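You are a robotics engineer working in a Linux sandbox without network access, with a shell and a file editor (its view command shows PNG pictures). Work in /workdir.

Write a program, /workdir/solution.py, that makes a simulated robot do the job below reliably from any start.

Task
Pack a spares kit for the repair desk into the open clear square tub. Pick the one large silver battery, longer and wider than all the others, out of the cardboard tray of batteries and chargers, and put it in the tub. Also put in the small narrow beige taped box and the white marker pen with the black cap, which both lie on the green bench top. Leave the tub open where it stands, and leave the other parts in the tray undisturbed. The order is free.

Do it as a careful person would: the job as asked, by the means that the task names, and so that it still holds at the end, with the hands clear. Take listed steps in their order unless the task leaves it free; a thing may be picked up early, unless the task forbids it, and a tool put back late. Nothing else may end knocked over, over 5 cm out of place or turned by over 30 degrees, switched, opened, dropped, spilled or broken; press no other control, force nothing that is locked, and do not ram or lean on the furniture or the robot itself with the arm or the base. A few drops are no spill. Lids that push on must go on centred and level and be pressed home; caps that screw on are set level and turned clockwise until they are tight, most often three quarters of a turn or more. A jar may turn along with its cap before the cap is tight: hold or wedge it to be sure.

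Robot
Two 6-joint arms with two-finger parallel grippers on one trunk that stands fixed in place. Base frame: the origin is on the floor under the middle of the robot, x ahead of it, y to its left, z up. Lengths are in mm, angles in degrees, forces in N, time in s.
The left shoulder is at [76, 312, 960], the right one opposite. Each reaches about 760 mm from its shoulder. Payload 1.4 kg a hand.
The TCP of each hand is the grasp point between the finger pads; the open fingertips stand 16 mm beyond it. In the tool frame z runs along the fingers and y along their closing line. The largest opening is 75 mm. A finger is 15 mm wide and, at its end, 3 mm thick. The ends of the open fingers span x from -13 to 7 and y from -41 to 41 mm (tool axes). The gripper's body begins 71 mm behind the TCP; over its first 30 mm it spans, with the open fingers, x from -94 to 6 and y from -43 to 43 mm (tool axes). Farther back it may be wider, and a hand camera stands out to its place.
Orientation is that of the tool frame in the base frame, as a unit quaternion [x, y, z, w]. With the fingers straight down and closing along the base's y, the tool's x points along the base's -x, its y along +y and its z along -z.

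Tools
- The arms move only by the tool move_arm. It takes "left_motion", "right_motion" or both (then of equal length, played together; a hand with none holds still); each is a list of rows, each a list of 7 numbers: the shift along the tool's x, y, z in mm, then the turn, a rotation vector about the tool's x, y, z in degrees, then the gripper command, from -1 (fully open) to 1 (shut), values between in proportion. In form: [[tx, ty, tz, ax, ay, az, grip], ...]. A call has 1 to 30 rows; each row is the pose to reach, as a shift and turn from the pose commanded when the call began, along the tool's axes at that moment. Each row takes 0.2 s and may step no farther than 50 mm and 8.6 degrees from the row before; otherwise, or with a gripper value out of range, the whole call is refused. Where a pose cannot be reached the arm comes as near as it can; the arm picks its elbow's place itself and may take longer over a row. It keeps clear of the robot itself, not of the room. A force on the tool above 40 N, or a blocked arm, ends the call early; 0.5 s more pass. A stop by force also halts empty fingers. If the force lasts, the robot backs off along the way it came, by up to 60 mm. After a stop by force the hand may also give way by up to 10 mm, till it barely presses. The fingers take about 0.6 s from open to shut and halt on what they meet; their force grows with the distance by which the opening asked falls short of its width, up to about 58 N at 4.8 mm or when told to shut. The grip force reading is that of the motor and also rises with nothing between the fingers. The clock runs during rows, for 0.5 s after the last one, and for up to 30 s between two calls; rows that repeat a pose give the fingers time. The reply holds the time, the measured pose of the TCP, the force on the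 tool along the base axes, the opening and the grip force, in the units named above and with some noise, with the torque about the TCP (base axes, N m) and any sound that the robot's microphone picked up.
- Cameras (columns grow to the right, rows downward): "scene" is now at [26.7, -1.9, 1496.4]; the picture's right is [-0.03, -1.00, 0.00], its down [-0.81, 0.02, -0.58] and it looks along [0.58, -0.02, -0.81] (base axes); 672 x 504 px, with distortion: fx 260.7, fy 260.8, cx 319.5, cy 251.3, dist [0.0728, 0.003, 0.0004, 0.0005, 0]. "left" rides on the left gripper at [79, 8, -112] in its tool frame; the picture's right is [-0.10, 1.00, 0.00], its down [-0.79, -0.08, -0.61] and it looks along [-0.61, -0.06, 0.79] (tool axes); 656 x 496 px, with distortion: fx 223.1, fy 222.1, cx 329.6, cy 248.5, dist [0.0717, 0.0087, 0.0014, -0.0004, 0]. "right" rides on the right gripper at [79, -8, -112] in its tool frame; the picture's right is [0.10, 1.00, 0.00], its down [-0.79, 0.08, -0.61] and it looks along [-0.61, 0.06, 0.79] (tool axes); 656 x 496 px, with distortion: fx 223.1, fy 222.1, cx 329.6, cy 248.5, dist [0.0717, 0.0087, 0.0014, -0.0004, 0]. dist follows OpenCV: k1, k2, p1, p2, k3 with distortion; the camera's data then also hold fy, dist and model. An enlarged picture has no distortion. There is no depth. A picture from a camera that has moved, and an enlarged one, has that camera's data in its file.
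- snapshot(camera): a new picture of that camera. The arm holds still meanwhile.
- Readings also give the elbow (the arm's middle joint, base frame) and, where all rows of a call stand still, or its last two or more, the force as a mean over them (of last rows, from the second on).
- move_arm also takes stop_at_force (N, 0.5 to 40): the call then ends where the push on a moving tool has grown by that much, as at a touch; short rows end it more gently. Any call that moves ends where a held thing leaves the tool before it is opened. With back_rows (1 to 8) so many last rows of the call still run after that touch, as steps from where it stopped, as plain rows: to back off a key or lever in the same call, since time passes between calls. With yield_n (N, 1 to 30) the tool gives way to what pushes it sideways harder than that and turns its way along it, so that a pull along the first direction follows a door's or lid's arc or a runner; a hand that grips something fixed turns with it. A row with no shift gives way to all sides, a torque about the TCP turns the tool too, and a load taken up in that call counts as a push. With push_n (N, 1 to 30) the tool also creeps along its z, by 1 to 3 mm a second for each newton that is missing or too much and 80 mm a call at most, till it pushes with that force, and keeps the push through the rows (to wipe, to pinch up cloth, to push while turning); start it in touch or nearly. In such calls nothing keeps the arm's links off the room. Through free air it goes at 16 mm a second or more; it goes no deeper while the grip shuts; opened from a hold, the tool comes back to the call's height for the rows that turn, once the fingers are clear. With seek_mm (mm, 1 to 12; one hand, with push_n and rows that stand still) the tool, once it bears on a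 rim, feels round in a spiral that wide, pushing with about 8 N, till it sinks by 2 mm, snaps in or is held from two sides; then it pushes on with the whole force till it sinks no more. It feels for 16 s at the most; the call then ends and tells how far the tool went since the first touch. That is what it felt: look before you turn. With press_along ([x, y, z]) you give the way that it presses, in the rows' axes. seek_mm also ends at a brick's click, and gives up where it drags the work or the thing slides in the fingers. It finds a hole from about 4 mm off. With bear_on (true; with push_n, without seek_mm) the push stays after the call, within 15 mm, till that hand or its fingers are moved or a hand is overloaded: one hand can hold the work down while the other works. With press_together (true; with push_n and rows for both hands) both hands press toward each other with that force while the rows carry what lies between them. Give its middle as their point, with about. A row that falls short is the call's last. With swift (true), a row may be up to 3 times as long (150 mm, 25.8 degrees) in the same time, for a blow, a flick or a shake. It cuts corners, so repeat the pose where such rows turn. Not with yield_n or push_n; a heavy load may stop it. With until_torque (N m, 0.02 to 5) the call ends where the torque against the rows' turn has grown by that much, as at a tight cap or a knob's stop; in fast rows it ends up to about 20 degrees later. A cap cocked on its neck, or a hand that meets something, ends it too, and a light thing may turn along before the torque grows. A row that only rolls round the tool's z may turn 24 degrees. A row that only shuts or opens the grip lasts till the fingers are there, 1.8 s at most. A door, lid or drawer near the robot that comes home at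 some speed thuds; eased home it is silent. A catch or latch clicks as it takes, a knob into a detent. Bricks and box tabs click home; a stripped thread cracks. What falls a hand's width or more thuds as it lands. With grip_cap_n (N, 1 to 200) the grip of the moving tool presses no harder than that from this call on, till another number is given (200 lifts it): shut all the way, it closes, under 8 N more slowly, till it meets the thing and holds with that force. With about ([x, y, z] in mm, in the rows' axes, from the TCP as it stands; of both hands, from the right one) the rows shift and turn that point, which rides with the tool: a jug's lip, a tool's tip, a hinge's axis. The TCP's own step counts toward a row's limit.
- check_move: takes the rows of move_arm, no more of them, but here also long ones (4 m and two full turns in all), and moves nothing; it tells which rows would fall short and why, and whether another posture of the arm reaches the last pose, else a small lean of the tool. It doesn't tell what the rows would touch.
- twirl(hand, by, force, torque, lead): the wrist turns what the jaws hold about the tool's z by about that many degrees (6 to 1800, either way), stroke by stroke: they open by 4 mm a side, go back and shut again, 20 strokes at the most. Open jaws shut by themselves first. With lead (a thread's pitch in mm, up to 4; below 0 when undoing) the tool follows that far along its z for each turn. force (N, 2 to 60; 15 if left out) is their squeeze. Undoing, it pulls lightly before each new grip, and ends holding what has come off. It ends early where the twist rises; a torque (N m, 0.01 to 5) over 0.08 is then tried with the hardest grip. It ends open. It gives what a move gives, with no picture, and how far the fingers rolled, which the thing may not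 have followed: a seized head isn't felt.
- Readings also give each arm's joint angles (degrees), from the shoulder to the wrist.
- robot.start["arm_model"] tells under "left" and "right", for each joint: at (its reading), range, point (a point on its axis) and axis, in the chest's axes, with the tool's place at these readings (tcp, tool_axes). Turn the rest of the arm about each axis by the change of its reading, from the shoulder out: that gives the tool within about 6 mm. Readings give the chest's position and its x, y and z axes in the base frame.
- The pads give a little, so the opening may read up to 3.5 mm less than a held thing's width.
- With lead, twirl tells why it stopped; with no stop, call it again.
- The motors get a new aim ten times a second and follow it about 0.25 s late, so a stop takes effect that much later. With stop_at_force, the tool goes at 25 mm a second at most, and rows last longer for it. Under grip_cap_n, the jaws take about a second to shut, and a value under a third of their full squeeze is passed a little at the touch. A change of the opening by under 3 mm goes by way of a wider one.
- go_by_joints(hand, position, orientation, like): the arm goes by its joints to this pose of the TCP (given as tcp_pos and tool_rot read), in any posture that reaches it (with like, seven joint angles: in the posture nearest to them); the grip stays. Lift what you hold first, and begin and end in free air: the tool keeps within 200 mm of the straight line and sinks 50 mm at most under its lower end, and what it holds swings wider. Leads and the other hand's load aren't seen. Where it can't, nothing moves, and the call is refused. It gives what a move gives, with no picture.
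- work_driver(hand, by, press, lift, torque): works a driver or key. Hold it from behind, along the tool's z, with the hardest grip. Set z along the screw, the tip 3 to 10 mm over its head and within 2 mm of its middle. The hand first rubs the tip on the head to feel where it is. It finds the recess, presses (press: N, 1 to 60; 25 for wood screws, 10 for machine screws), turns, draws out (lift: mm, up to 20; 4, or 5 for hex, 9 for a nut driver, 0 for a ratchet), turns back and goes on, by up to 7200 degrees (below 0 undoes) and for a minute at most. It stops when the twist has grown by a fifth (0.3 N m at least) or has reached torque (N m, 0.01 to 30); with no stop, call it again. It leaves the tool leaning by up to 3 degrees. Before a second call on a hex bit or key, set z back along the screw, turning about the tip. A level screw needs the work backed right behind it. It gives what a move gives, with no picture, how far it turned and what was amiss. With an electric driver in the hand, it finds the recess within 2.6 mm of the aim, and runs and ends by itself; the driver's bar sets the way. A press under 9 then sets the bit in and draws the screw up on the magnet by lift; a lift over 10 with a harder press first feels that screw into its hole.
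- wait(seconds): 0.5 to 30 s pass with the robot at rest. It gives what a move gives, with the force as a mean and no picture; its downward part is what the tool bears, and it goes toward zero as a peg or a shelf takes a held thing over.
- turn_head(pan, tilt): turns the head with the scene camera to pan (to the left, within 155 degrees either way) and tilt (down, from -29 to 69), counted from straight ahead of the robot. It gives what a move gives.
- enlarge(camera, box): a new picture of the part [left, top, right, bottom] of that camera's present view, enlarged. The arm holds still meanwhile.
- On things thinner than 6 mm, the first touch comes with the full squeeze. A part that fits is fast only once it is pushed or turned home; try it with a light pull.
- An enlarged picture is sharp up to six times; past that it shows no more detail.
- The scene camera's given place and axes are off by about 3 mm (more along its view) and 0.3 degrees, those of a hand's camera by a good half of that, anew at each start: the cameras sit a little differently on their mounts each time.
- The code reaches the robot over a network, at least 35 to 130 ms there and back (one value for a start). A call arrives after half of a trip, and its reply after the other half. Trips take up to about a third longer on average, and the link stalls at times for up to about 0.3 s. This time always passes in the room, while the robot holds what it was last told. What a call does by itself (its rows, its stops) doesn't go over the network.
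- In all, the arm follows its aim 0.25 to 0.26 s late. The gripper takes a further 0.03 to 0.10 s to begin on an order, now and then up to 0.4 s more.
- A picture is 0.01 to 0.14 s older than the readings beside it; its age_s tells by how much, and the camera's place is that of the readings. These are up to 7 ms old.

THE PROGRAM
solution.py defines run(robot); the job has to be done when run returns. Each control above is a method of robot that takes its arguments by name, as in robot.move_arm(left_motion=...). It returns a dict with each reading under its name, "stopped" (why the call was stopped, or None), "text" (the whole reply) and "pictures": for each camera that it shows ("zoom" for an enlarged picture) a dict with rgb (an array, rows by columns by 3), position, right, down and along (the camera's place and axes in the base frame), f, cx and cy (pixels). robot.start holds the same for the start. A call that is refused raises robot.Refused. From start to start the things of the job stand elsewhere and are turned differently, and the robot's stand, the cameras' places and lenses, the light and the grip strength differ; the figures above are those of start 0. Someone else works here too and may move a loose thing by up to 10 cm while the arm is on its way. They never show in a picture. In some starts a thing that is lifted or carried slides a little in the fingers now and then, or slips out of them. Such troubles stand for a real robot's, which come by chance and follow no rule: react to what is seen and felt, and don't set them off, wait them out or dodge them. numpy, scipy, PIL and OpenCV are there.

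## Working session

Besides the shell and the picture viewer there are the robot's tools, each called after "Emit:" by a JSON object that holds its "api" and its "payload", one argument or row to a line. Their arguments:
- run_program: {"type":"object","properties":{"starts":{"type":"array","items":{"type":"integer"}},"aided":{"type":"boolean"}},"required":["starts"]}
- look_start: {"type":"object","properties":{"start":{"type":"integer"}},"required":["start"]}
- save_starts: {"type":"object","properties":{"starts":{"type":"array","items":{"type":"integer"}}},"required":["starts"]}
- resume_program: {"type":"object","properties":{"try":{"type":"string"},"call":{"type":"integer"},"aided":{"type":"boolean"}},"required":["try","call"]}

Start 0 reads:
time_s: 0.0
left_tcp_pos: [247.6, 481.0, 1009.5]
left_tool_rot: [-0.002, 1.0, 0.007, 0.0]
left_force: [0.3, -0.2, 0.4]
left_ft_torque: [0.03, 0.01, 0.02]
left_gripper_width: 75.0
left_finger_force: 0.1
left_joint angles: [-37.7, 4.6, 0.0, 93.1, 81.9, 90.6, -37.5]
left_elbow: [93.0, 325.0, 1223.2]
right_tcp_pos: [260.2, -84.1, 1010.8]
right_tool_rot: [-0.002, 1.0, -0.004, 0.002]
right_force: [0.1, -1.7, 0.1]
right_ft_torque: [0.02, 0.0, 0.0]
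right_gripper_width: 75.0
right_finger_force: 0.1
right_joint angles: [41.7, 12.4, 0.0, 83.7, 84.0, 90.4, 41.6]
right_elbow: [116.9, -249.0, 1217.9]
chest position: [-0.1, 0.1, 960.1]
chest axes: [[1.0, -0.0004, 0.0], [0.0004, 1.0, 0.0], [0.0, 0.0, 1.0]]
head pan, tilt: [-1.5, 54.4]
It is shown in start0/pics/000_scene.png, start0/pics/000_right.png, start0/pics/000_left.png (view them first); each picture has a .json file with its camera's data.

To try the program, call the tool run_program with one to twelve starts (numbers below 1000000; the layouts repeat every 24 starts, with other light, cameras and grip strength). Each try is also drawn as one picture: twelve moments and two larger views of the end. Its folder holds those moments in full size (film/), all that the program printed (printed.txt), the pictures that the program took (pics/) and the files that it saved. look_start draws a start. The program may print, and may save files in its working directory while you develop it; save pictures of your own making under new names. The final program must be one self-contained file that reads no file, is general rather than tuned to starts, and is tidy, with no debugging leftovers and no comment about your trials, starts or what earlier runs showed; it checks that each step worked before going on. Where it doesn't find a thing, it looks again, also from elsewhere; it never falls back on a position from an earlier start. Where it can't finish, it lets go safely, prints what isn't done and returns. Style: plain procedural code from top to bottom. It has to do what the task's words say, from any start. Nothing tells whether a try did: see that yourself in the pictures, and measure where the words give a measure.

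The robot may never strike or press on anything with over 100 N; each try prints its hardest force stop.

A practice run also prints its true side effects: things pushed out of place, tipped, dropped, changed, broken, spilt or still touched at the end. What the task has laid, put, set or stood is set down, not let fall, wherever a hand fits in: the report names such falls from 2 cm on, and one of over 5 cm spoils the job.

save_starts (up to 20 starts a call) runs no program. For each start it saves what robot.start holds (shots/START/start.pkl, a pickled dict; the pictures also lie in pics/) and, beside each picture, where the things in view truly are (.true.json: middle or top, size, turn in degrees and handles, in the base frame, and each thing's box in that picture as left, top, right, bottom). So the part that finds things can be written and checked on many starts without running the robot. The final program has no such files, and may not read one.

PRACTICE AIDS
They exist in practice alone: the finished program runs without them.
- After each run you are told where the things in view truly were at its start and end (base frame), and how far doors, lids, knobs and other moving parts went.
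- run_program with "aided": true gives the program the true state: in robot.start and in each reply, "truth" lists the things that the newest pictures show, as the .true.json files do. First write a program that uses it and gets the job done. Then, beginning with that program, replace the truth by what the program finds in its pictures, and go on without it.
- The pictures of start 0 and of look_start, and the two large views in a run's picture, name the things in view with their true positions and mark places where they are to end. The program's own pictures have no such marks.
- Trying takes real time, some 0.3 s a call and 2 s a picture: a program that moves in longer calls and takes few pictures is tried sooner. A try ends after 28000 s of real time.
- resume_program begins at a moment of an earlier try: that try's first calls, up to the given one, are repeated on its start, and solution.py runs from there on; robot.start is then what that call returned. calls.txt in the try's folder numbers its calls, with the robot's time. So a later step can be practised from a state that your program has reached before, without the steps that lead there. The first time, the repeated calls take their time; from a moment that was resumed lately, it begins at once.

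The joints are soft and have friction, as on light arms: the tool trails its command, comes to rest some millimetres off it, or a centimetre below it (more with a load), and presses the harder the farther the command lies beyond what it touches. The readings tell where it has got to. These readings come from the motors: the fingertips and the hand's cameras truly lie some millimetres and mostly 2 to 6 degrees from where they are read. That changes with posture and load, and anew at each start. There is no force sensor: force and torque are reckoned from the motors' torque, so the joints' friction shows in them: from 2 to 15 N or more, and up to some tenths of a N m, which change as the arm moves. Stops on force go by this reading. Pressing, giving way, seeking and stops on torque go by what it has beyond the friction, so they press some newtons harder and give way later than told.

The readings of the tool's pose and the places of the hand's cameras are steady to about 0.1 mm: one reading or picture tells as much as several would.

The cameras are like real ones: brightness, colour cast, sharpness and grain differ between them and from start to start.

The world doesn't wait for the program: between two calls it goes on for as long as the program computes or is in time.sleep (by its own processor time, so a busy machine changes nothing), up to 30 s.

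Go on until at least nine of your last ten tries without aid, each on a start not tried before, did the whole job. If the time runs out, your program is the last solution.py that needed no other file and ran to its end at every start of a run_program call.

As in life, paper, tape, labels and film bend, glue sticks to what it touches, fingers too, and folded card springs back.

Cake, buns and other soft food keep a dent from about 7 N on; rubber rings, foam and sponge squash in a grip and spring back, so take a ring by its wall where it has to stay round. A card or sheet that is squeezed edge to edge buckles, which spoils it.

```bash
cd /workdir; ls -laR . | head -50; cat start0/pics/*.json; nproc; python3 -c "import cv2,scipy,numpy;print(cv2.__version__,scipy.__version__,numpy.__version__)"; pip list 2>/dev/null
```

```text
.:
total 16
drwxr-xr-x  4 agent agent 4096 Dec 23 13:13 .
drwxr-xr-x 22 root  root  4096 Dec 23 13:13 ..
drwxr-xr-x  2 agent agent 4096 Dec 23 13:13 pics
drwxr-xr-x  3 agent agent 4096 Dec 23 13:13 start0

./pics:
total 8
drwxr-xr-x 2 agent agent 4096 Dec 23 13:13 .
drwxr-xr-x 4 agent agent 4096 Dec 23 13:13 ..

./start0:
total 12
drwxr-xr-x 3 agent agent 4096 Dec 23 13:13 .
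drwxr-xr-x 4 agent agent 4096 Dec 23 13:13 ..
drwxr-xr-x 2 agent agent 4096 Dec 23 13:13 pics

./start0/pics:
total 1356
drwxr-xr-x 2 agent agent   4096 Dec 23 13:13 .
drwxr-xr-x 3 agent agent   4096 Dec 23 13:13 ..
-rw-r--r-- 1 agent agent    275 Jan  1  1970 000_left.json
-rw-r--r-- 1 agent agent 377182 Jan  1  1970 000_left.png
-rw-r--r-- 1 agent agent    272 Jan  1  1970 000_right.json
-rw-r--r-- 1 agent agent 501259 Jan  1  1970 000_right.png
-rw-r--r-- 1 agent agent    271 Jan  1  1970 000_scene.json
-rw-r--r-- 1 agent agent 480312 Jan  1  1970 000_scene.png
{"position": [169.3, 487.8, 1121.4], "right": [0.0947, 0.9954, 0.0133], "down": [0.7879, -0.0831, 0.6101], "along": [0.6084, -0.0473, -0.7922], "f": 223.1, "cx": 329.6, "cy": 248.5, "fy": 222.1, "dist": [0.0717, 0.0087, 0.0014, -0.0004, 0], "model": "radial", "age_s": 0.047}{"position": [180.7, -91.6, 1122.9], "right": [-0.0994, 0.9951, -0.0075], "down": [0.7849, 0.083, 0.614], "along": [0.6116, 0.055, -0.7892], "f": 223.1, "cx": 329.6, "cy": 248.5, "fy": 222.1, "dist": [0.0717, 0.0087, 0.0014, -0.0004, 0], "model": "radial", "age_s": 0.042}{"position": [26.7, -1.9, 1496.4], "right": [-0.0268, -0.9996, 0.0], "down": [-0.8132, 0.0218, -0.5816], "along": [0.5814, -0.0156, -0.8135], "f": 260.7, "cx": 319.5, "cy": 251.3, "fy": 260.8, "dist": [0.0728, 0.003, 0.0004, 0.0005, 0], "model": "radial", "age_s": 0.039}2
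4.12.0 1.16.1 2.3.5
```

View /workdir/start0/pics/000_scene.png

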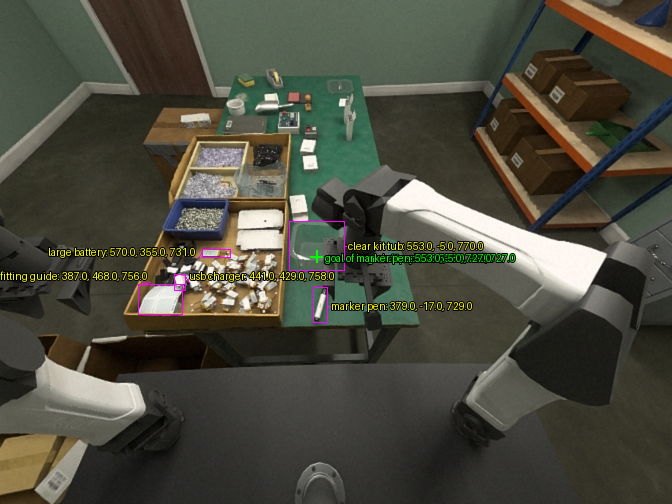

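View /workdir/start0/pics/000_right.png

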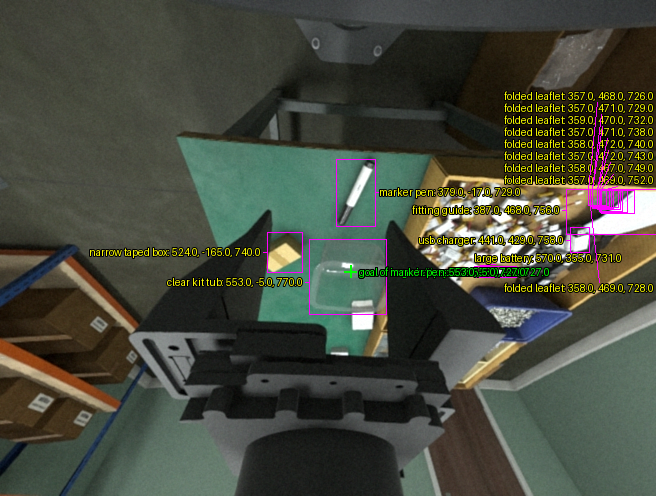

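View /workdir/start0/pics/000_left.png

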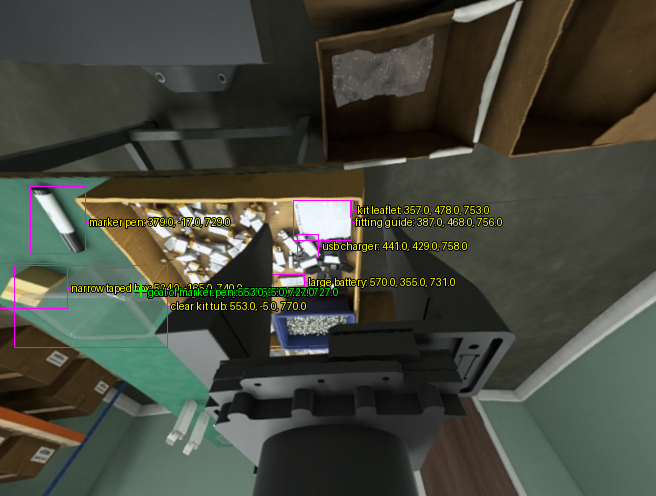

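Emit:
{"api": "save_starts", "payload": {
  "starts": [0,1,2,3,4,5,6,7,8,9,10,11,12,13,14,15,16,17,18,19]
}}

```text
shots/0: start.pkl, pics/000_scene.true.json, pics/000_right.true.json, pics/000_left.true.json
shots/1: start.pkl, pics/000_scene.true.json, pics/000_right.true.json, pics/000_left.true.json
shots/2: start.pkl, pics/000_scene.true.json, pics/000_right.true.json, pics/000_left.true.json
shots/3: start.pkl, pics/000_scene.true.json, pics/000_right.true.json, pics/000_left.true.json
shots/4: start.pkl, pics/000_scene.true.json, pics/000_right.true.json, pics/000_left.true.json
shots/5: start.pkl, pics/000_scene.true.json, pics/000_right.true.json, pics/000_left.true.json
shots/6: start.pkl, pics/000_scene.true.json, pics/000_right.true.json, pics/000_left.true.json
shots/7: start.pkl, pics/000_scene.true.json, pics/000_right.true.json, pics/000_left.true.json
shots/8: start.pkl, pics/000_scene.true.json, pics/000_right.true.json, pics/000_left.true.json
shots/9: start.pkl, pics/000_scene.true.json, pics/000_right.true.json, pics/000_left.true.json
shots/10: start.pkl, pics/000_scene.true.json, pics/000_right.true.json, pics/000_left.true.json
shots/11: start.pkl, pics/000_scene.true.json, pics/000_right.true.json, pics/000_left.true.json
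shots/12: start.pkl, pics/000_scene.true.json, pics/000_right.true.json, pics/000_left.true.json
shots/13: start.pkl, pics/000_scene.true.json, pics/000_right.true.json, pics/000_left.true.json
shots/14: start.pkl, pics/000_scene.true.json, pics/000_right.true.json, pics/000_left.true.json
shots/15: start.pkl, pics/000_scene.true.json, pics/000_right.true.json, pics/000_left.true.json
shots/16: start.pkl, pics/000_scene.true.json, pics/000_right.true.json, pics/000_left.true.json
shots/17: start.pkl, pics/000_scene.true.json, pics/000_right.true.json, pics/000_left.true.json
shots/18: start.pkl, pics/000_scene.true.json, pics/000_right.true.json, pics/000_left.true.json
shots/19: start.pkl, pics/000_scene.true.json, pics/000_right.true.json, pics/000_left.true.json
```

```bash
cd /workdir; ls -R shots | head -30; ls pics | head; cat shots/0/pics/*scene.true.json
```

```text
shots:
0
1
10
11
12
13
14
15
16
17
18
19
2
3
4
5
6
7
8
9

shots/0:
pics
start.pkl

shots/0/pics:
000_left.json
000_left.png
000_left.true.json
{"time_s": 0.0, "things": [{"name": "large battery", "centre": [570.0, 355.0, 731.0], "size": [94.0, 29.0, 9.0], "yaw": -92.0, "tilt": 3, "foot_top_z": [724.0, 738.0], "box": [202, 249, 230, 257]}, {"name": "clear kit tub", "centre": [553.0, -5.0, 770.0], "size": [176.0, 162.0, 100.0], "yaw": 85.0, "tilt": 0, "foot_top_z": [720.0, 820.0], "box": [289, 221, 344, 270]}, {"name": "narrow taped box", "centre": [524.0, -165.0, 740.0], "size": [85.0, 50.0, 40.0], "yaw": -51.0, "tilt": 0, "foot_top_z": [720.0, 760.0]}, {"name": "marker pen", "centre": [379.0, -17.0, 729.0], "size": [135.0, 20.0, 18.0], "yaw": -16.0, "tilt": 0, "foot_top_z": [720.0, 738.0], "box": [313, 287, 327, 322]}, {"name": "kit leaflet", "centre": [357.0, 478.0, 753.0], "corners": [[381.0, 432.0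, 753.0], [387.0, 520.0, 752.0], [333.0, 524.0, 752.0], [327.0, 436.0, 752.0]], "top_z": 754.0, "own_corners": [[387.0, 520.0, 752.0], [333.0, 524.0, 752.0], [327.0, 436.0, 752.0], [381.0, 432.0, 753.0]], "lies_open": 1.0}, {"name": "folded leaflet", "centre": [357.0, 469.0, 752.0], "size": [54.0, 88.0, 2.0], "yaw": -178.0, "tilt": 0, "foot_top_z": [751.0, 752.0]}, {"name": "folded leaflet", "centre": [358.0, 467.0, 749.0], "size": [54.0, 88.0, 2.0], "yaw": 179.0, "tilt": 0, "foot_top_z": [748.0, 749.0]}, {"name": "folded leaflet", "centre": [357.0, 472.0, 743.0], "size": [54.0, 88.0, 2.0], "yaw": -177.0, "tilt": 0, "foot_top_z": [742.0, 743.0]}, {"name": "fitting guide", "centre": [387.0, 468.0, 756.0], "corners": [[330.0, 417.0, 764.0], [445.0, 419.0, 739.0], [441.0, 518.0, 734.0], [328.0, 517.0, 759.0]], "top_z": 764.0, "own_corners": [[441.0, 518.0, 734.0], [328.0, 517.0, 759.0], [330.0, 417.0, 764.0], [445.0, 419.0, 739.0]], "lies_open": 1.0, "box": [138, 284, 182, 314]}, {"name": "folded leaflet", "centre": [358.0, 472.0, 740.0], "size": [54.0, 88.0, 2.0], "yaw": 177.0, "tilt": 0, "foot_top_z": [739.0, 740.0]}, {"name": "folded leaflet", "centre": [357.0, 471.0, 738.0], "size": [54.0, 88.0, 2.0], "yaw": 176.0, "tilt": 0, "foot_top_z": [737.0, 739.0]}, {"name": "folded leaflet", "centre": [359.0, 470.0, 732.0], "size": [54.0, 88.0, 2.0], "yaw": 179.0, "tilt": 0, "foot_top_z": [731.0, 733.0]}, {"name": "folded leaflet", "centre": [357.0, 471.0, 729.0], "size": [54.0, 88.0, 2.0], "yaw": -178.0, "tilt": 0, "foot_top_z": [728.0, 730.0]}, {"name": "folded leaflet", "centre": [358.0, 469.0, 728.0], "size": [54.0, 88.0, 2.0], "yaw": 178.0, "tilt": 0, "foot_top_z": [727.0, 728.0]}, {"name": "folded leaflet", "centre": [357.0, 468.0, 726.0], "size": [54.0, 88.0, 2.0], "yaw":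 180.0, "tilt": 0, "foot_top_z": [725.0, 727.0]}, {"name": "usb charger", "centre": [441.0, 429.0, 758.0], "size": [52.0, 19.0, 10.0], "yaw": -150.0, "tilt": 7, "foot_top_z": [750.0, 766.0], "box": [174, 274, 185, 290]}]}
```

```bash
cd /workdir; cat > summ.py <<'E'
import json,pickle,glob,sys
import numpy as np
for s in range(20):
    th={}
    for c in ['scene','left','right']:
        for t in json.load(open(f'shots/{s}/pics/000_{c}.true.json'))['things']:
            th[t['name']]=t
    d=pickle.load(open(f'shots/{s}/start.pkl','rb'))
    print(s, d['left_tcp_pos'],d['right_tcp_pos'],d['head pan, tilt'] if 'head pan, tilt' in d else '')
    for n,t in th.items():
        if 'leaflet' in n and n!='kit leaflet': continue
        print('   ',n,t['centre'],t.get('size'),t.get('yaw'),t.get('tilt'),t.get('foot_top_z'))
print(d.keys())
for k,v in d.items():
    if k!='pictures': print(k,v)
print({k:(v if k!='rgb' else v.shape) for k,v in d['pictures']['scene'].items()})
E
python3 summ.py
```

```text
0 [247.6, 481.0, 1009.5] [260.2, -84.1, 1010.8] [-1.5, 54.4]
    large battery [570.0, 355.0, 731.0] [94.0, 29.0, 9.0] -92.0 3 [724.0, 738.0]
    clear kit tub [553.0, -5.0, 770.0] [176.0, 162.0, 100.0] 85.0 0 [720.0, 820.0]
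    narrow taped box [524.0, -165.0, 740.0] [85.0, 50.0, 40.0] -51.0 0 [720.0, 760.0]
    marker pen [379.0, -17.0, 729.0] [135.0, 20.0, 18.0] -16.0 0 [720.0, 738.0]
    kit leaflet [357.0, 478.0, 753.0] None None None None
    fitting guide [387.0, 468.0, 756.0] None None None None
    usb charger [441.0, 429.0, 758.0] [52.0, 19.0, 10.0] -150.0 7 [750.0, 766.0]
1 [233.4, 494.0, 1011.1] [258.1, -90.0, 1011.6] [7.0, 60.9]
    large battery [570.0, 406.0, 731.0] [94.0, 29.0, 9.0] -92.0 3 [724.0, 738.0]
    clear kit tub [639.0, 40.0, 770.0] [176.0, 162.0, 100.0] -176.0 0 [720.0, 820.0]
    narrow taped box [516.0, -103.0, 740.0] [85.0, 50.0, 40.0] -171.0 0 [720.0, 760.0]
    marker pen [434.0, -3.0, 729.0] [135.0, 20.0, 18.0] -32.0 0 [720.0, 738.0]
    kit leaflet [357.0, 528.0, 753.0] None None None None
    fitting guide [387.0, 518.0, 756.0] None None None None
    small battery [368.0, 379.0, 728.0] [64.0, 30.0, 8.0] -162.0 0 [724.0, 731.0]
    usb charger [430.0, 469.0, 737.0] [52.0, 19.0, 10.0] -64.0 175 [731.0, 743.0]
2 [252.2, 478.3, 1010.2] [263.6, -67.5, 1011.5] [-3.9, 63.9]
    large battery [620.0, 355.0, 731.0] [94.0, 29.0, 9.0] -92.0 3 [724.0, 738.0]
    clear kit tub [675.0, -8.0, 770.0] [176.0, 162.0, 100.0] -16.0 0 [720.0, 820.0]
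    narrow taped box [380.0, -182.0, 740.0] [85.0, 50.0, 40.0] 116.0 0 [720.0, 760.0]
    marker pen [477.0, -35.0, 729.0] [135.0, 20.0, 18.0] 160.0 0 [720.0, 738.0]
    kit leaflet [407.0, 478.0, 753.0] None None None None
    fitting guide [437.0, 468.0, 756.0] None None None None
    small battery [417.0, 349.0, 735.0] [72.0, 19.0, 8.0] 108.0 0 [731.0, 739.0]
    usb charger [491.0, 429.0, 758.0] [52.0, 19.0, 10.0] -150.0 7 [750.0, 766.0]
3 [245.7, 478.4, 1010.0] [307.8, -131.0, 1011.3] [19.5, 55.4]
    large battery [620.0, 355.0, 731.0] [94.0, 29.0, 9.0] -92.0 3 [724.0, 738.0]
    clear kit tub [660.0, 4.0, 770.0] [176.0, 162.0, 100.0] -3.0 0 [720.0, 820.0]
    narrow taped box [534.0, -161.0, 740.0] [85.0, 50.0, 40.0] -8.0 0 [720.0, 760.0]
    marker pen [399.0, -22.0, 729.0] [135.0, 20.0, 18.0] -178.0 0 [720.0, 738.0]
    kit leaflet [407.0, 478.0, 753.0] None None None None
    fitting guide [437.0, 468.0, 756.0] None None None None
    small battery [410.0, 336.0, 750.0] [70.0, 23.0, 8.0] 140.0 0 [746.0, 754.0]
4 [254.5, 475.7, 1010.3] [254.4, -99.9, 1010.8] [10.4, 48.0]
    large battery [570.0, 355.0, 731.0] [94.0, 29.0, 9.0] -92.0 3 [724.0, 738.0]
    clear kit tub [560.0, -24.0, 770.0] [176.0, 162.0, 100.0] 6.0 0 [720.0, 820.0]
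    narrow taped box [468.0, -260.0, 740.0] [85.0, 50.0, 40.0] -37.0 0 [720.0, 760.0]
    marker pen [346.0, 23.0, 729.0] [135.0, 20.0, 18.0] 95.0 0 [720.0, 738.0]
    kit leaflet [357.0, 478.0, 753.0] None None None None
    fitting guide [387.0, 468.0, 756.0] None None None None
5 [257.0, 467.2, 1009.2] [256.6, -94.2, 1011.3] [4.8, 61.2]
    large battery [620.0, 355.0, 731.0] [94.0, 29.0, 9.0] -92.0 3 [724.0, 738.0]
    clear kit tub [579.0, -4.0, 770.0] [176.0, 162.0, 100.0] -4.0 0 [720.0, 820.0]
    narrow taped box [562.0, -259.0, 740.0] [85.0, 50.0, 40.0] -125.0 0 [720.0, 760.0]
    marker pen [418.0, -46.0, 729.0] [135.0, 20.0, 18.0] 48.0 0 [720.0, 738.0]
    kit leaflet [407.0, 478.0, 753.0] None None None None
    fitting guide [437.0, 468.0, 756.0] None None None None
    small battery [417.0, 349.0, 735.0] [72.0, 19.0, 8.0] 108.0 0 [731.0, 739.0]
    usb charger [491.0, 429.0, 758.0] [52.0, 19.0, 10.0] -150.0 7 [750.0, 766.0]
6 [213.0, 513.6, 1010.8] [266.9, -59.4, 1011.0] [16.0, 51.5]
    large battery [570.0, 405.0, 731.0] [94.0, 29.0, 9.0] -92.0 3 [724.0, 738.0]
    clear kit tub [597.0, 35.0, 770.0] [176.0, 162.0, 100.0] -21.0 0 [720.0, 820.0]
    narrow taped box [394.0, -38.0, 740.0] [85.0, 50.0, 40.0] -15.0 0 [720.0, 760.0]
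    marker pen [351.0, 112.0, 729.0] [135.0, 20.0, 18.0] -165.0 0 [720.0, 738.0]
    kit leaflet [357.0, 528.0, 753.0] None None None None
    fitting guide [387.0, 518.0, 756.0] None None None None
7 [248.3, 479.2, 1010.3] [253.4, -103.2, 1010.8] [11.0, 60.1]
    large battery [620.0, 355.0, 731.0] [94.0, 29.0, 9.0] -92.0 3 [724.0, 738.0]
    clear kit tub [655.0, -42.0, 770.0] [176.0, 162.0, 100.0] -3.0 0 [720.0, 820.0]
    narrow taped box [422.0, -152.0, 740.0] [85.0, 50.0, 40.0] 73.0 0 [720.0, 760.0]
    marker pen [471.0, 12.0, 729.0] [135.0, 20.0, 18.0] 102.0 0 [720.0, 738.0]
    kit leaflet [407.0, 478.0, 753.0] None None None None
    fitting guide [437.0, 468.0, 756.0] None None None None
    small battery [417.0, 349.0, 735.0] [72.0, 19.0, 8.0] 108.0 0 [731.0, 739.0]
    usb charger [491.0, 429.0, 758.0] [52.0, 19.0, 10.0] -150.0 7 [750.0, 766.0]
8 [263.6, 466.2, 1010.3] [256.2, -92.6, 1011.9] [1.2, 55.3]
    large battery [620.0, 356.0, 731.0] [94.0, 29.0, 9.0] -92.0 3 [724.0, 738.0]
    clear kit tub [654.0, -54.0, 770.0] [176.0, 162.0, 100.0] 96.0 0 [720.0, 820.0]
    narrow taped box [484.0, -268.0, 740.0] [85.0, 50.0, 40.0] 140.0 0 [720.0, 760.0]
    marker pen [465.0, -29.0, 729.0] [135.0, 20.0, 18.0] -141.0 0 [720.0, 738.0]
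    kit leaflet [407.0, 478.0, 753.0] None None None None
    fitting guide [437.0, 468.0, 756.0] None None None None
    small battery [417.0, 349.0, 735.0] [72.0, 19.0, 8.0] 108.0 0 [731.0, 739.0]
    usb charger [490.0, 429.0, 758.0] [52.0, 19.0, 10.0] -150.0 7 [750.0, 766.0]
9 [237.5, 490.9, 1010.3] [263.9, -63.0, 1011.0] [8.4, 56.3]
    large battery [570.0, 405.0, 731.0] [94.0, 29.0, 9.0] -92.0 3 [724.0, 738.0]
    clear kit tub [560.0, 34.0, 770.0] [176.0, 162.0, 100.0] -172.0 0 [720.0, 820.0]
    narrow taped box [438.0, -224.0, 740.0] [85.0, 50.0, 40.0] 39.0 0 [720.0, 760.0]
    marker pen [382.0, 54.0, 729.0] [135.0, 20.0, 18.0] -87.0 0 [720.0, 738.0]
    fitting guide [387.0, 518.0, 756.0] None None None None
    small battery [367.0, 399.0, 735.0] [72.0, 19.0, 8.0] 108.0 0 [731.0, 739.0]
10 [250.5, 478.5, 1010.6] [264.6, -71.1, 1012.1] [-1.2, 61.7]
    large battery [620.0, 356.0, 731.0] [94.0, 29.0, 9.0] -92.0 3 [724.0, 738.0]
    clear kit tub [633.0, -7.0, 770.0] [176.0, 162.0, 100.0] 173.0 0 [720.0, 820.0]
    narrow taped box [457.0, -158.0, 740.0] [85.0, 50.0, 40.0] 62.0 0 [720.0, 760.0]
    marker pen [369.0, -42.0, 729.0] [135.0, 20.0, 18.0] -102.0 0 [720.0, 738.0]
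    kit leaflet [407.0, 478.0, 753.0] None None None None
    fitting guide [437.0, 468.0, 756.0] None None None None
    small battery [417.0, 349.0, 735.0] [72.0, 19.0, 8.0] 108.0 0 [731.0, 739.0]
11 [307.9, 130.7, 1011.4] [262.5, -77.6, 1011.4] [-3.9, 62.1]
    large battery [570.0, 355.0, 731.0] [94.0, 29.0, 9.0] -92.0 3 [724.0, 738.0]
    clear kit tub [574.0, 3.0, 770.0] [176.0, 162.0, 100.0] 7.0 0 [720.0, 820.0]
    narrow taped box [377.0, -234.0, 740.0] [85.0, 50.0, 40.0] 142.0 0 [720.0, 760.0]
    marker pen [359.0, 27.0, 729.0] [135.0, 20.0, 18.0] -144.0 0 [720.0, 738.0]
    small battery [379.0, 208.0, 728.0] [64.0, 30.0, 8.0] -93.0 0 [724.0, 731.0]
12 [247.6, 481.5, 1010.5] [265.4, -59.2, 1012.6] [4.4, 57.6]
    large battery [570.0, 355.0, 731.0] [94.0, 29.0, 9.0] -92.0 3 [724.0, 738.0]
    clear kit tub [600.0, 5.0, 770.0] [176.0, 162.0, 100.0] 180.0 0 [720.0, 820.0]
    narrow taped box [587.0, -139.0, 740.0] [85.0, 50.0, 40.0] 43.0 0 [720.0, 760.0]
    marker pen [403.0, -34.0, 729.0] [135.0, 20.0, 18.0] -165.0 0 [720.0, 738.0]
    kit leaflet [357.0, 478.0, 753.0] None None None None
    fitting guide [387.0, 468.0, 756.0] None None None None
13 [254.1, 474.9, 1010.1] [263.8, -73.8, 1010.8] [-9.8, 50.5]
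    large battery [620.0, 355.0, 731.0] [94.0, 29.0, 9.0] -92.0 3 [724.0, 738.0]
    clear kit tub [587.0, -21.0, 770.0] [176.0, 162.0, 100.0] -91.0 0 [720.0, 820.0]
    narrow taped box [403.0, -204.0, 740.0] [85.0, 50.0, 40.0] 71.0 0 [720.0, 760.0]
    marker pen [458.0, -35.0, 729.0] [135.0, 20.0, 18.0] 80.0 0 [720.0, 738.0]
    kit leaflet [407.0, 478.0, 753.0] None None None None
    fitting guide [437.0, 468.0, 756.0] None None None None
    small battery [417.0, 349.0, 735.0] [72.0, 19.0, 8.0] 108.0 0 [731.0, 739.0]
    usb charger [491.0, 429.0, 758.0] [52.0, 19.0, 10.0] -150.0 7 [750.0, 766.0]
14 [240.6, 493.5, 1010.5] [262.6, -70.1, 1011.6] [9.9, 45.1]
    large battery [620.0, 405.0, 731.0] [94.0, 29.0, 9.0] -92.0 3 [724.0, 738.0]
    clear kit tub [647.0, 43.0, 770.0] [176.0, 162.0, 100.0] -165.0 0 [720.0, 820.0]
    narrow taped box [556.0, -181.0, 740.0] [85.0, 50.0, 40.0] 30.0 0 [720.0, 760.0]
    marker pen [450.0, 35.0, 729.0] [135.0, 20.0, 18.0] -58.0 0 [720.0, 738.0]
    fitting guide [437.0, 518.0, 756.0] None None None None
    small battery [419.0, 379.0, 728.0] [64.0, 30.0, 8.0] -162.0 0 [724.0, 731.0]
    usb charger [491.0, 479.0, 758.0] [52.0, 19.0, 10.0] -150.0 7 [750.0, 766.0]
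15 [252.0, 477.1, 1009.3] [255.7, -95.3, 1011.2] [15.3, 66.0]
    large battery [570.0, 356.0, 731.0] [94.0, 29.0, 9.0] -92.0 3 [724.0, 738.0]
    clear kit tub [612.0, -20.0, 770.0] [176.0, 162.0, 100.0] -167.0 0 [720.0, 820.0]
    narrow taped box [567.0, -199.0, 740.0] [85.0, 50.0, 40.0] 103.0 0 [720.0, 760.0]
    marker pen [426.0, -8.0, 729.0] [135.0, 20.0, 18.0] -149.0 0 [720.0, 738.0]
    kit leaflet [357.0, 478.0, 753.0] None None None None
    fitting guide [387.0, 468.0, 756.0] None None None None
    usb charger [440.0, 429.0, 758.0] [52.0, 19.0, 10.0] -150.0 7 [750.0, 766.0]
    small battery [405.0, 340.0, 744.0] [72.0, 19.0, 8.0] 0.0 34 [721.0, 766.0]
16 [254.0, 469.4, 1009.3] [301.8, -141.8, 1011.4] [-11.2, 62.2]
    large battery [620.0, 355.0, 731.0] [94.0, 29.0, 9.0] -92.0 3 [724.0, 738.0]
    clear kit tub [672.0, -14.0, 770.0] [176.0, 162.0, 100.0] -21.0 0 [720.0, 820.0]
    narrow taped box [571.0, -280.0, 740.0] [85.0, 50.0, 40.0] 7.0 0 [720.0, 760.0]
    marker pen [487.0, 29.0, 729.0] [135.0, 20.0, 18.0] -34.0 0 [720.0, 738.0]
    kit leaflet [407.0, 478.0, 753.0] None None None None
    fitting guide [437.0, 468.0, 756.0] None None None None
    small battery [421.0, 350.0, 743.0] [67.0, 27.0, 8.0] 77.0 0 [739.0, 746.0]
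17 [244.9, 483.9, 1010.3] [254.6, -100.5, 1011.2] [11.9, 44.8]
    large battery [620.0, 355.0, 731.0] [94.0, 29.0, 9.0] -92.0 3 [724.0, 738.0]
    clear kit tub [686.0, -16.0, 770.0] [176.0, 162.0, 100.0] -102.0 0 [720.0, 820.0]
    narrow taped box [522.0, -159.0, 740.0] [85.0, 50.0, 40.0] 72.0 0 [720.0, 760.0]
    marker pen [460.0, 44.0, 729.0] [135.0, 20.0, 18.0] 156.0 0 [720.0, 738.0]
    kit leaflet [407.0, 478.0, 753.0] None None None None
    fitting guide [437.0, 468.0, 756.0] None None None None
    small battery [417.0, 349.0, 735.0] [72.0, 19.0, 8.0] 108.0 0 [731.0, 739.0]
    usb charger [491.0, 429.0, 758.0] [52.0, 19.0, 10.0] -150.0 7 [750.0, 766.0]
18 [232.8, 492.2, 1032.6] [260.8, -82.5, 1011.1] [8.6, 59.7]
    large battery [570.0, 406.0, 731.0] [94.0, 29.0, 9.0] -92.0 3 [724.0, 738.0]
    clear kit tub [608.0, 41.0, 770.0] [176.0, 162.0, 100.0] 101.0 0 [720.0, 820.0]
    narrow taped box [389.0, -160.0, 740.0] [85.0, 50.0, 40.0] 35.0 0 [720.0, 760.0]
    marker pen [379.0, 14.0, 729.0] [135.0, 20.0, 18.0] -134.0 0 [720.0, 738.0]
    kit leaflet [357.0, 528.0, 753.0] None None None None
    fitting guide [387.0, 518.0, 756.0] None None None None
    small battery [367.0, 399.0, 735.0] [72.0, 19.0, 8.0] 108.0 0 [731.0, 739.0]
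19 [218.8, 508.1, 1009.8] [269.3, -42.3, 1011.9] [7.5, 61.5]
    large battery [570.0, 405.0, 731.0] [94.0, 29.0, 9.0] -92.0 3 [724.0, 738.0]
    clear kit tub [619.0, 44.0, 770.0] [176.0, 162.0, 100.0] -87.0 0 [720.0, 820.0]
    narrow taped box [368.0, -86.0, 740.0] [85.0, 50.0, 40.0] 133.0 0 [720.0, 760.0]
    marker pen [372.0, 97.0, 729.0] [135.0, 20.0, 18.0] -163.0 0 [720.0, 738.0]
    kit leaflet [357.0, 528.0, 753.0] None None None None
    fitting guide [387.0, 518.0, 756.0] None None None None
dict_keys(['stopped', 'text', 'time_s', 'left_tcp_pos', 'left_tool_rot', 'left_force', 'left_ft_torque', 'left_gripper_width', 'left_finger_force', 'left_joint angles', 'left_elbow', 'right_tcp_pos', 'right_tool_rot', 'right_force', 'right_ft_torque', 'right_gripper_width', 'right_finger_force', 'right_joint angles', 'right_elbow', 'chest position', 'chest axes', 'head pan, tilt', 'pictures', 'arm_model'])
stopped None
text time_s: 0.0
left_tcp_pos: [218.8, 508.1, 1009.8]
left_tool_rot: [-0.003, 1.0, 0.003, -0.002]
left_force: [0.1, 0.4, -0.8]
left_ft_torque: [0.03, 0.01, 0.0]
left_gripper_width: 75.1
left_finger_force: 0.0
left_joint angles: [-45.6, 4.2, 0.0, 93.5, 82.2, 90.5, -45.2]
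left_elbow: [88.0, 328.1, 1223.0]
right_tcp_pos: [269.3, -42.3, 1011.9]
right_tool_rot: [-0.002, 1.0, 0.004, 0.0]
right_force: [-0.5, -0.2, -0.7]
right_ft_torque: [0.04, 0.01, 0.03]
right_gripper_width: 75.1
right_finger_force: 0.1
right_joint angles: [45.4, 20.3, 0.0, 73.3, 86.1, 89.6, 45.2]
right_elbow: [138.1, -220.9, 1207.9]
chest position: [0.2, 0.1, 959.9]
chest axes: [[1.0, -0.0004, 0.0], [0.0004, 1.0, 0.0], [0.0, 0.0, 1.0]]
head pan, tilt: [7.5, 61.5]
time_s 0.0
left_tcp_pos [218.8, 508.1, 1009.8]
left_tool_rot [-0.003, 1.0, 0.003, -0.002]
left_force [0.1, 0.4, -0.8]
left_ft_torque [0.03, 0.01, 0.0]
left_gripper_width 75.1
left_finger_force 0.0
left_joint angles [-45.6, 4.2, 0.0, 93.5, 82.2, 90.5, -45.2]
left_elbow [88.0, 328.1, 1223.0]
right_tcp_pos [269.3, -42.3, 1011.9]
right_tool_rot [-0.002, 1.0, 0.004, 0.0]
right_force [-0.5, -0.2, -0.7]
right_ft_torque [0.04, 0.01, 0.03]
right_gripper_width 75.1
right_finger_force 0.1
right_joint angles [45.4, 20.3, 0.0, 73.3, 86.1, 89.6, 45.2]
right_elbow [138.1, -220.9, 1207.9]
chest position [0.2, 0.1, 959.9]
chest axes [[1.0, -0.0004, 0.0], [0.0004, 1.0, 0.0], [0.0, 0.0, 1.0]]
head pan, tilt [7.5, 61.5]
arm_model {'left': {'at': [-45.58, 4.21, 0.0, 93.49, 82.17, 90.46, -45.23], 'range': [[-148.0, 173.0], [-88.0, 118.0], [0.0, 0.0], [2.0, 175.0], [-88.0, 88.0], [2.0, 178.0], [-118.0, 118.0]], 'point': [[60.0, 300.0, -40.9], [74.0, 314.3, 0.0], [74.0, 314.3, 0.0], [87.6, 328.1, 263.3], [263.1, 507.3, 289.9], [290.9, 535.6, 216.0], [263.1, 507.7, 180.6]], 'axis': [[0.0, 0.0, -1.0], [-0.7143, 0.6999, 0.0], [0.0, 0.0, 0.0], [-0.7143, 0.6999, 0.0], [-0.7143, 0.6999, 0.0], [0.6999, 0.7143, 0.0024], [0.0041, -0.0074, 1.0]], 'slides': [False, False, False, False, False, False, False], 'tcp': [218.5, 508.4, 49.8], 'tool_axes': [[-1.0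, -0.0062, 0.004], [-0.0062, 1.0, 0.0074], [-0.0041, 0.0074, -1.0]]}, 'right': {'at': [45.37, 20.32, 0.0, 73.28, 86.05, 89.62, 45.17], 'range': [[-148.0, 173.0], [-88.0, 118.0], [0.0, 0.0], [2.0, 175.0], [-88.0, 88.0], [2.0, 178.0], [-118.0, 118.0]], 'point': [[60.0, -300.0, -40.9], [74.0, -285.7, 0.0], [74.0, -285.7, 0.0], [138.4, -220.5, 247.6], [312.8, -43.8, 292.1], [340.9, -15.4, 218.3], [313.2, -43.2, 182.8]], 'axis': [[0.0, 0.0, 1.0], [-0.7117, 0.7025, 0.0], [0.0, 0.0, 0.0], [-0.7117, 0.7025, 0.0], [-0.7117, 0.7025, 0.0], [-0.7025, -0.7117, -0.0061], [-0.0004, 0.009, -1.0]], 'slides': [False, False, False, False, False, False, False], 'tcp': [269.1, -42.2, 51.8], 'tool_axes': [[-1.0, -0.0035, 0.0003], [-0.0035, 1.0, 0.009], [-0.0004, 0.009, -1.0]]}}
{'position': array([  18.3,    8.5, 1487.8]), 'right': array([ 0.1305, -0.9914,  0.    ]), 'down': array([-0.8716, -0.1148, -0.4765]), 'along': array([ 0.4725,  0.0622, -0.8792]), 'f': 341.7, 'cx': 319.5, 'cy': 251.3, 'fy': 341.8, 'dist': array([0.0728, 0.003 , 0.0004, 0.0005, 0.    ]), 'model': 'radial', 'age_s': 0.024, 'rgb': (504, 672, 3)}
```

```bash
cd /workdir; mkdir -p v; cat > mont.py <<'E'
import pickle,cv2,numpy as np
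for c in ['scene','left','right']:
  for k,rng in enumerate([range(0,9),range(9,18)]):
    ims=[]
    for s in rng:
        d=pickle.load(open(f'shots/{s}/start.pkl','rb'))
        p=d['pictures'][c]
        im=cv2.resize(p['rgb'][...,::-1].copy(),(656,496))
        cv2.putText(im,f"{s} f={p['f']}",(5,20),0,0.7,(0,255,255),2)
        ims.append(im)
        if k==0: print(s,c,p['f'],p['cx'],p['cy'],p['dist'],p['rgb'].shape)
    cv2.imwrite(f'v/m_{c}{k}.png',np.vstack([np.hstack(ims[i*3:i*3+3]) for i in range(3)]))
E
python3 mont.py
```

```text
0 scene 260.7 319.5 251.3 [0.0728 0.003  0.0004 0.0005 0.    ] (504, 672, 3)
1 scene 338.7 319.5 251.3 [0.0728 0.003  0.0004 0.0005 0.    ] (504, 672, 3)
2 scene 242.6 319.5 251.3 [0.0728 0.003  0.0004 0.0005 0.    ] (504, 672, 3)
3 scene 285.5 319.5 251.3 [0.0728 0.003  0.0004 0.0005 0.    ] (504, 672, 3)
4 scene 252.9 319.5 251.3 [0.0728 0.003  0.0004 0.0005 0.    ] (504, 672, 3)
5 scene 262.4 319.5 251.3 [0.0728 0.003  0.0004 0.0005 0.    ] (504, 672, 3)
6 scene 313.2 319.5 251.3 [0.0728 0.003  0.0004 0.0005 0.    ] (504, 672, 3)
7 scene 290.4 319.5 251.3 [0.0728 0.003  0.0004 0.0005 0.    ] (504, 672, 3)
8 scene 283.0 319.5 251.3 [0.0728 0.003  0.0004 0.0005 0.    ] (504, 672, 3)
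0 left 223.1 329.6 248.5 [ 0.0717  0.0087  0.0014 -0.0004  0.    ] (496, 656, 3)
1 left 223.1 329.6 248.5 [ 0.0717  0.0087  0.0014 -0.0004  0.    ] (496, 656, 3)
2 left 223.1 329.6 248.5 [ 0.0717  0.0087  0.0014 -0.0004  0.    ] (496, 656, 3)
3 left 223.1 329.6 248.5 [ 0.0717  0.0087  0.0014 -0.0004  0.    ] (496, 656, 3)
4 left 223.1 329.6 248.5 [ 0.0717  0.0087  0.0014 -0.0004  0.    ] (496, 656, 3)
5 left 223.1 329.6 248.5 [ 0.0717  0.0087  0.0014 -0.0004  0.    ] (496, 656, 3)
6 left 223.1 329.6 248.5 [ 0.0717  0.0087  0.0014 -0.0004  0.    ] (496, 656, 3)
7 left 223.1 329.6 248.5 [ 0.0717  0.0087  0.0014 -0.0004  0.    ] (496, 656, 3)
8 left 223.1 329.6 248.5 [ 0.0717  0.0087  0.0014 -0.0004  0.    ] (496, 656, 3)
0 right 223.1 329.6 248.5 [ 0.0717  0.0087  0.0014 -0.0004  0.    ] (496, 656, 3)
1 right 223.1 329.6 248.5 [ 0.0717  0.0087  0.0014 -0.0004  0.    ] (496, 656, 3)
2 right 223.1 329.6 248.5 [ 0.0717  0.0087  0.0014 -0.0004  0.    ] (496, 656, 3)
3 right 223.1 329.6 248.5 [ 0.0717  0.0087  0.0014 -0.0004  0.    ] (496, 656, 3)
4 right 223.1 329.6 248.5 [ 0.0717  0.0087  0.0014 -0.0004  0.    ] (496, 656, 3)
5 right 223.1 329.6 248.5 [ 0.0717  0.0087  0.0014 -0.0004  0.    ] (496, 656, 3)
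6 right 223.1 329.6 248.5 [ 0.0717  0.0087  0.0014 -0.0004  0.    ] (496, 656, 3)
7 right 223.1 329.6 248.5 [ 0.0717  0.0087  0.0014 -0.0004  0.    ] (496, 656, 3)
8 right 223.1 329.6 248.5 [ 0.0717  0.0087  0.0014 -0.0004  0.    ] (496, 656, 3)
```

View /workdir/v/m_scene0.png

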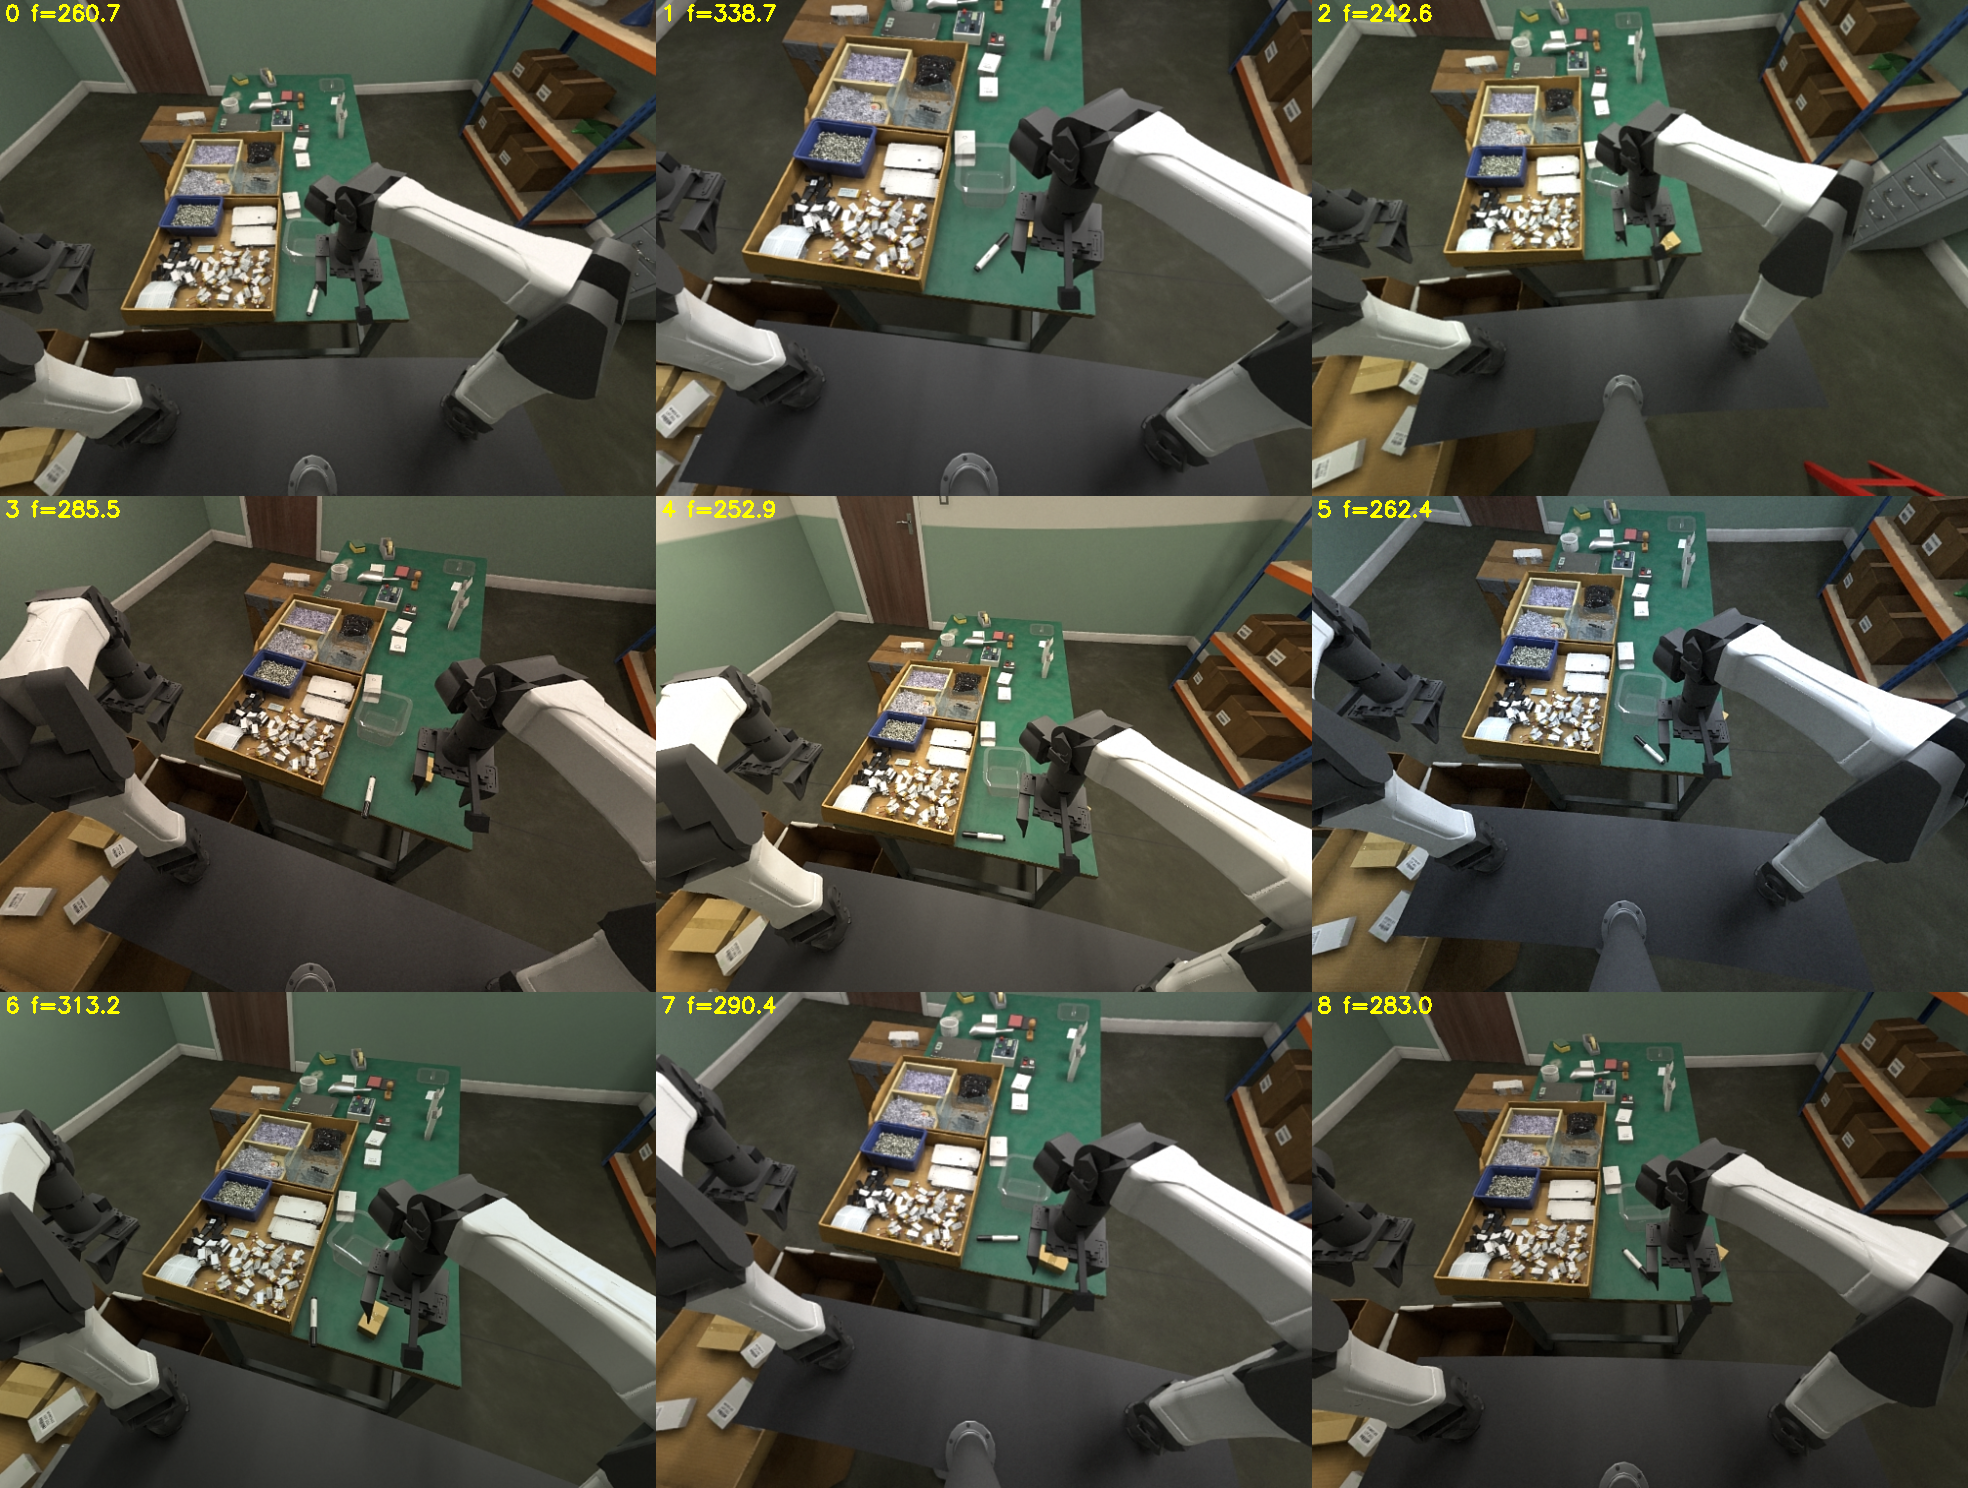

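```bash
cd /workdir; cat > base.py <<'E'
import numpy as np, cv2, pickle
from scipy.spatial.transform import Rotation as Rot

def down_rot(yaw):
    return Rot.from_euler('z', yaw, degrees=True) * Rot.from_quat([0, 1, 0, 0])

S = {}
def note(r):
    S['r'] = r
    return r
def pose(hand):
    r = S['r']
    return np.array(r[hand + '_tcp_pos'], float), Rot.from_quat(r[hand + '_tool_rot'])
def rows_to(hand, p, R, grip, step=40, turn=8, n=None):
    p0, R0 = pose(hand)
    d = R0.inv().apply(np.array(p, float) - p0)
    w = (R0.inv() * R).as_rotvec(degrees=True)
    if n is None:
        n = max(1, int(np.ceil(max(np.linalg.norm(d) / step, np.linalg.norm(w) / turn))))
    return [[*map(float, d * k / n), *map(float, w * k / n), float(grip)] for k in range(1, n + 1)]
def go(robot, hand, p, R, grip, step=40, turn=8, hold=0, **kw):
    rows = rows_to(hand, p, R, grip, step, turn)
    rows += [rows[-1]] * hold
    r = note(robot.move_arm(**{hand + '_motion': rows}, **kw))
    q, Q = pose(hand)
    print('go', hand, np.round(p, 1), '->', q, 'rot err', np.round((Q * R.inv()).as_rotvec(degrees=True), 1), 'F', r[hand + '_force'], 'w', r[hand + '_gripper_width'], r['stopped'], list(r['pictures']), r['time_s'])
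    return r
def project(cam, P):
    P = np.atleast_2d(P) - cam['position']
    z = P @ cam['along']; x = P @ cam['right'] / z; y = P @ cam['down'] / z
    if cam.get('dist') is not None:
        k1, k2, p1, p2, k3 = cam['dist']
        r2 = x * x + y * y; g = 1 + k1 * r2 + k2 * r2 ** 2 + k3 * r2 ** 3
        x, y = x * g + 2 * p1 * x * y + p2 * (r2 + 2 * x * x), y * g + p1 * (r2 + 2 * y * y) + 2 * p2 * x * y
    return np.c_[cam['f'] * x + cam['cx'], cam.get('fy', cam['f']) * y + cam['cy']]
E
cat base.py > solution.py; cat >> solution.py <<'E'
def zoom_at(robot, cam, c, half):
    pts = np.array([[c[0]+a*half, c[1]+b*half, c[2]] for a in (-1,1) for b in (-1,1)])
    uv = project(cam, pts)
    box = [int(uv[:,0].min()), int(uv[:,1].min()), int(uv[:,0].max())+1, int(uv[:,1].max())+1]
    r = robot.enlarge(camera='scene', box=box)
    z = r['pictures']['zoom']
    print(box, {k:(v if k!='rgb' else v.shape) for k,v in z.items()}, r.keys(), r['text'])
    return z
def run(robot):
    note(robot.start)
    go(robot,'right',[230,-500,1010],down_rot(0),-1)
    go(robot,'left',[200,560,1010],down_rot(0),-1)
    r=note(robot.turn_head(pan=8,tilt=57))
    print(r['text'])
    r=robot.snapshot(camera='scene')
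    print(r['text'], r.keys())
    cam=r['pictures']['scene']
    T={t['name']:t for t in r['truth']}
    print(r['truth'])
    zoom_at(robot,cam,T['large battery']['centre'],120)
    zoom_at(robot,cam,[550,350,730],280)
    zoom_at(robot,cam,T['clear kit tub']['centre'],140)
    zoom_at(robot,cam,[520,-80,730],260)
    zoom_at(robot,cam,T['narrow taped box']['centre'],100)
    zoom_at(robot,cam,T['marker pen']['centre'],100)
    b=np.array(T['large battery']['centre'])
    for h in (200,120,70):
        go(robot,'left',b+[0,0,h],down_rot(-90),-0.3)
        r=go(robot,'left',b+[0,0,h],down_rot(-90),-0.3)
    print(r['text']); print(r['truth'])
    go(robot,'left',b+[0,0,250],down_rot(-90),-0.3)
    go(robot,'left',[200,560,1010],down_rot(0),-1)
    b=np.array(T['clear kit tub']['centre'])
    for h in (200,100):
        go(robot,'right',b+[-30,0,h],down_rot(0),0.3)
        r=go(robot,'right',b+[-30,0,h],down_rot(0),0.3)
    go(robot,'right',b+[-30,0,200],down_rot(0),1)
E
```

```text
(no output)
```

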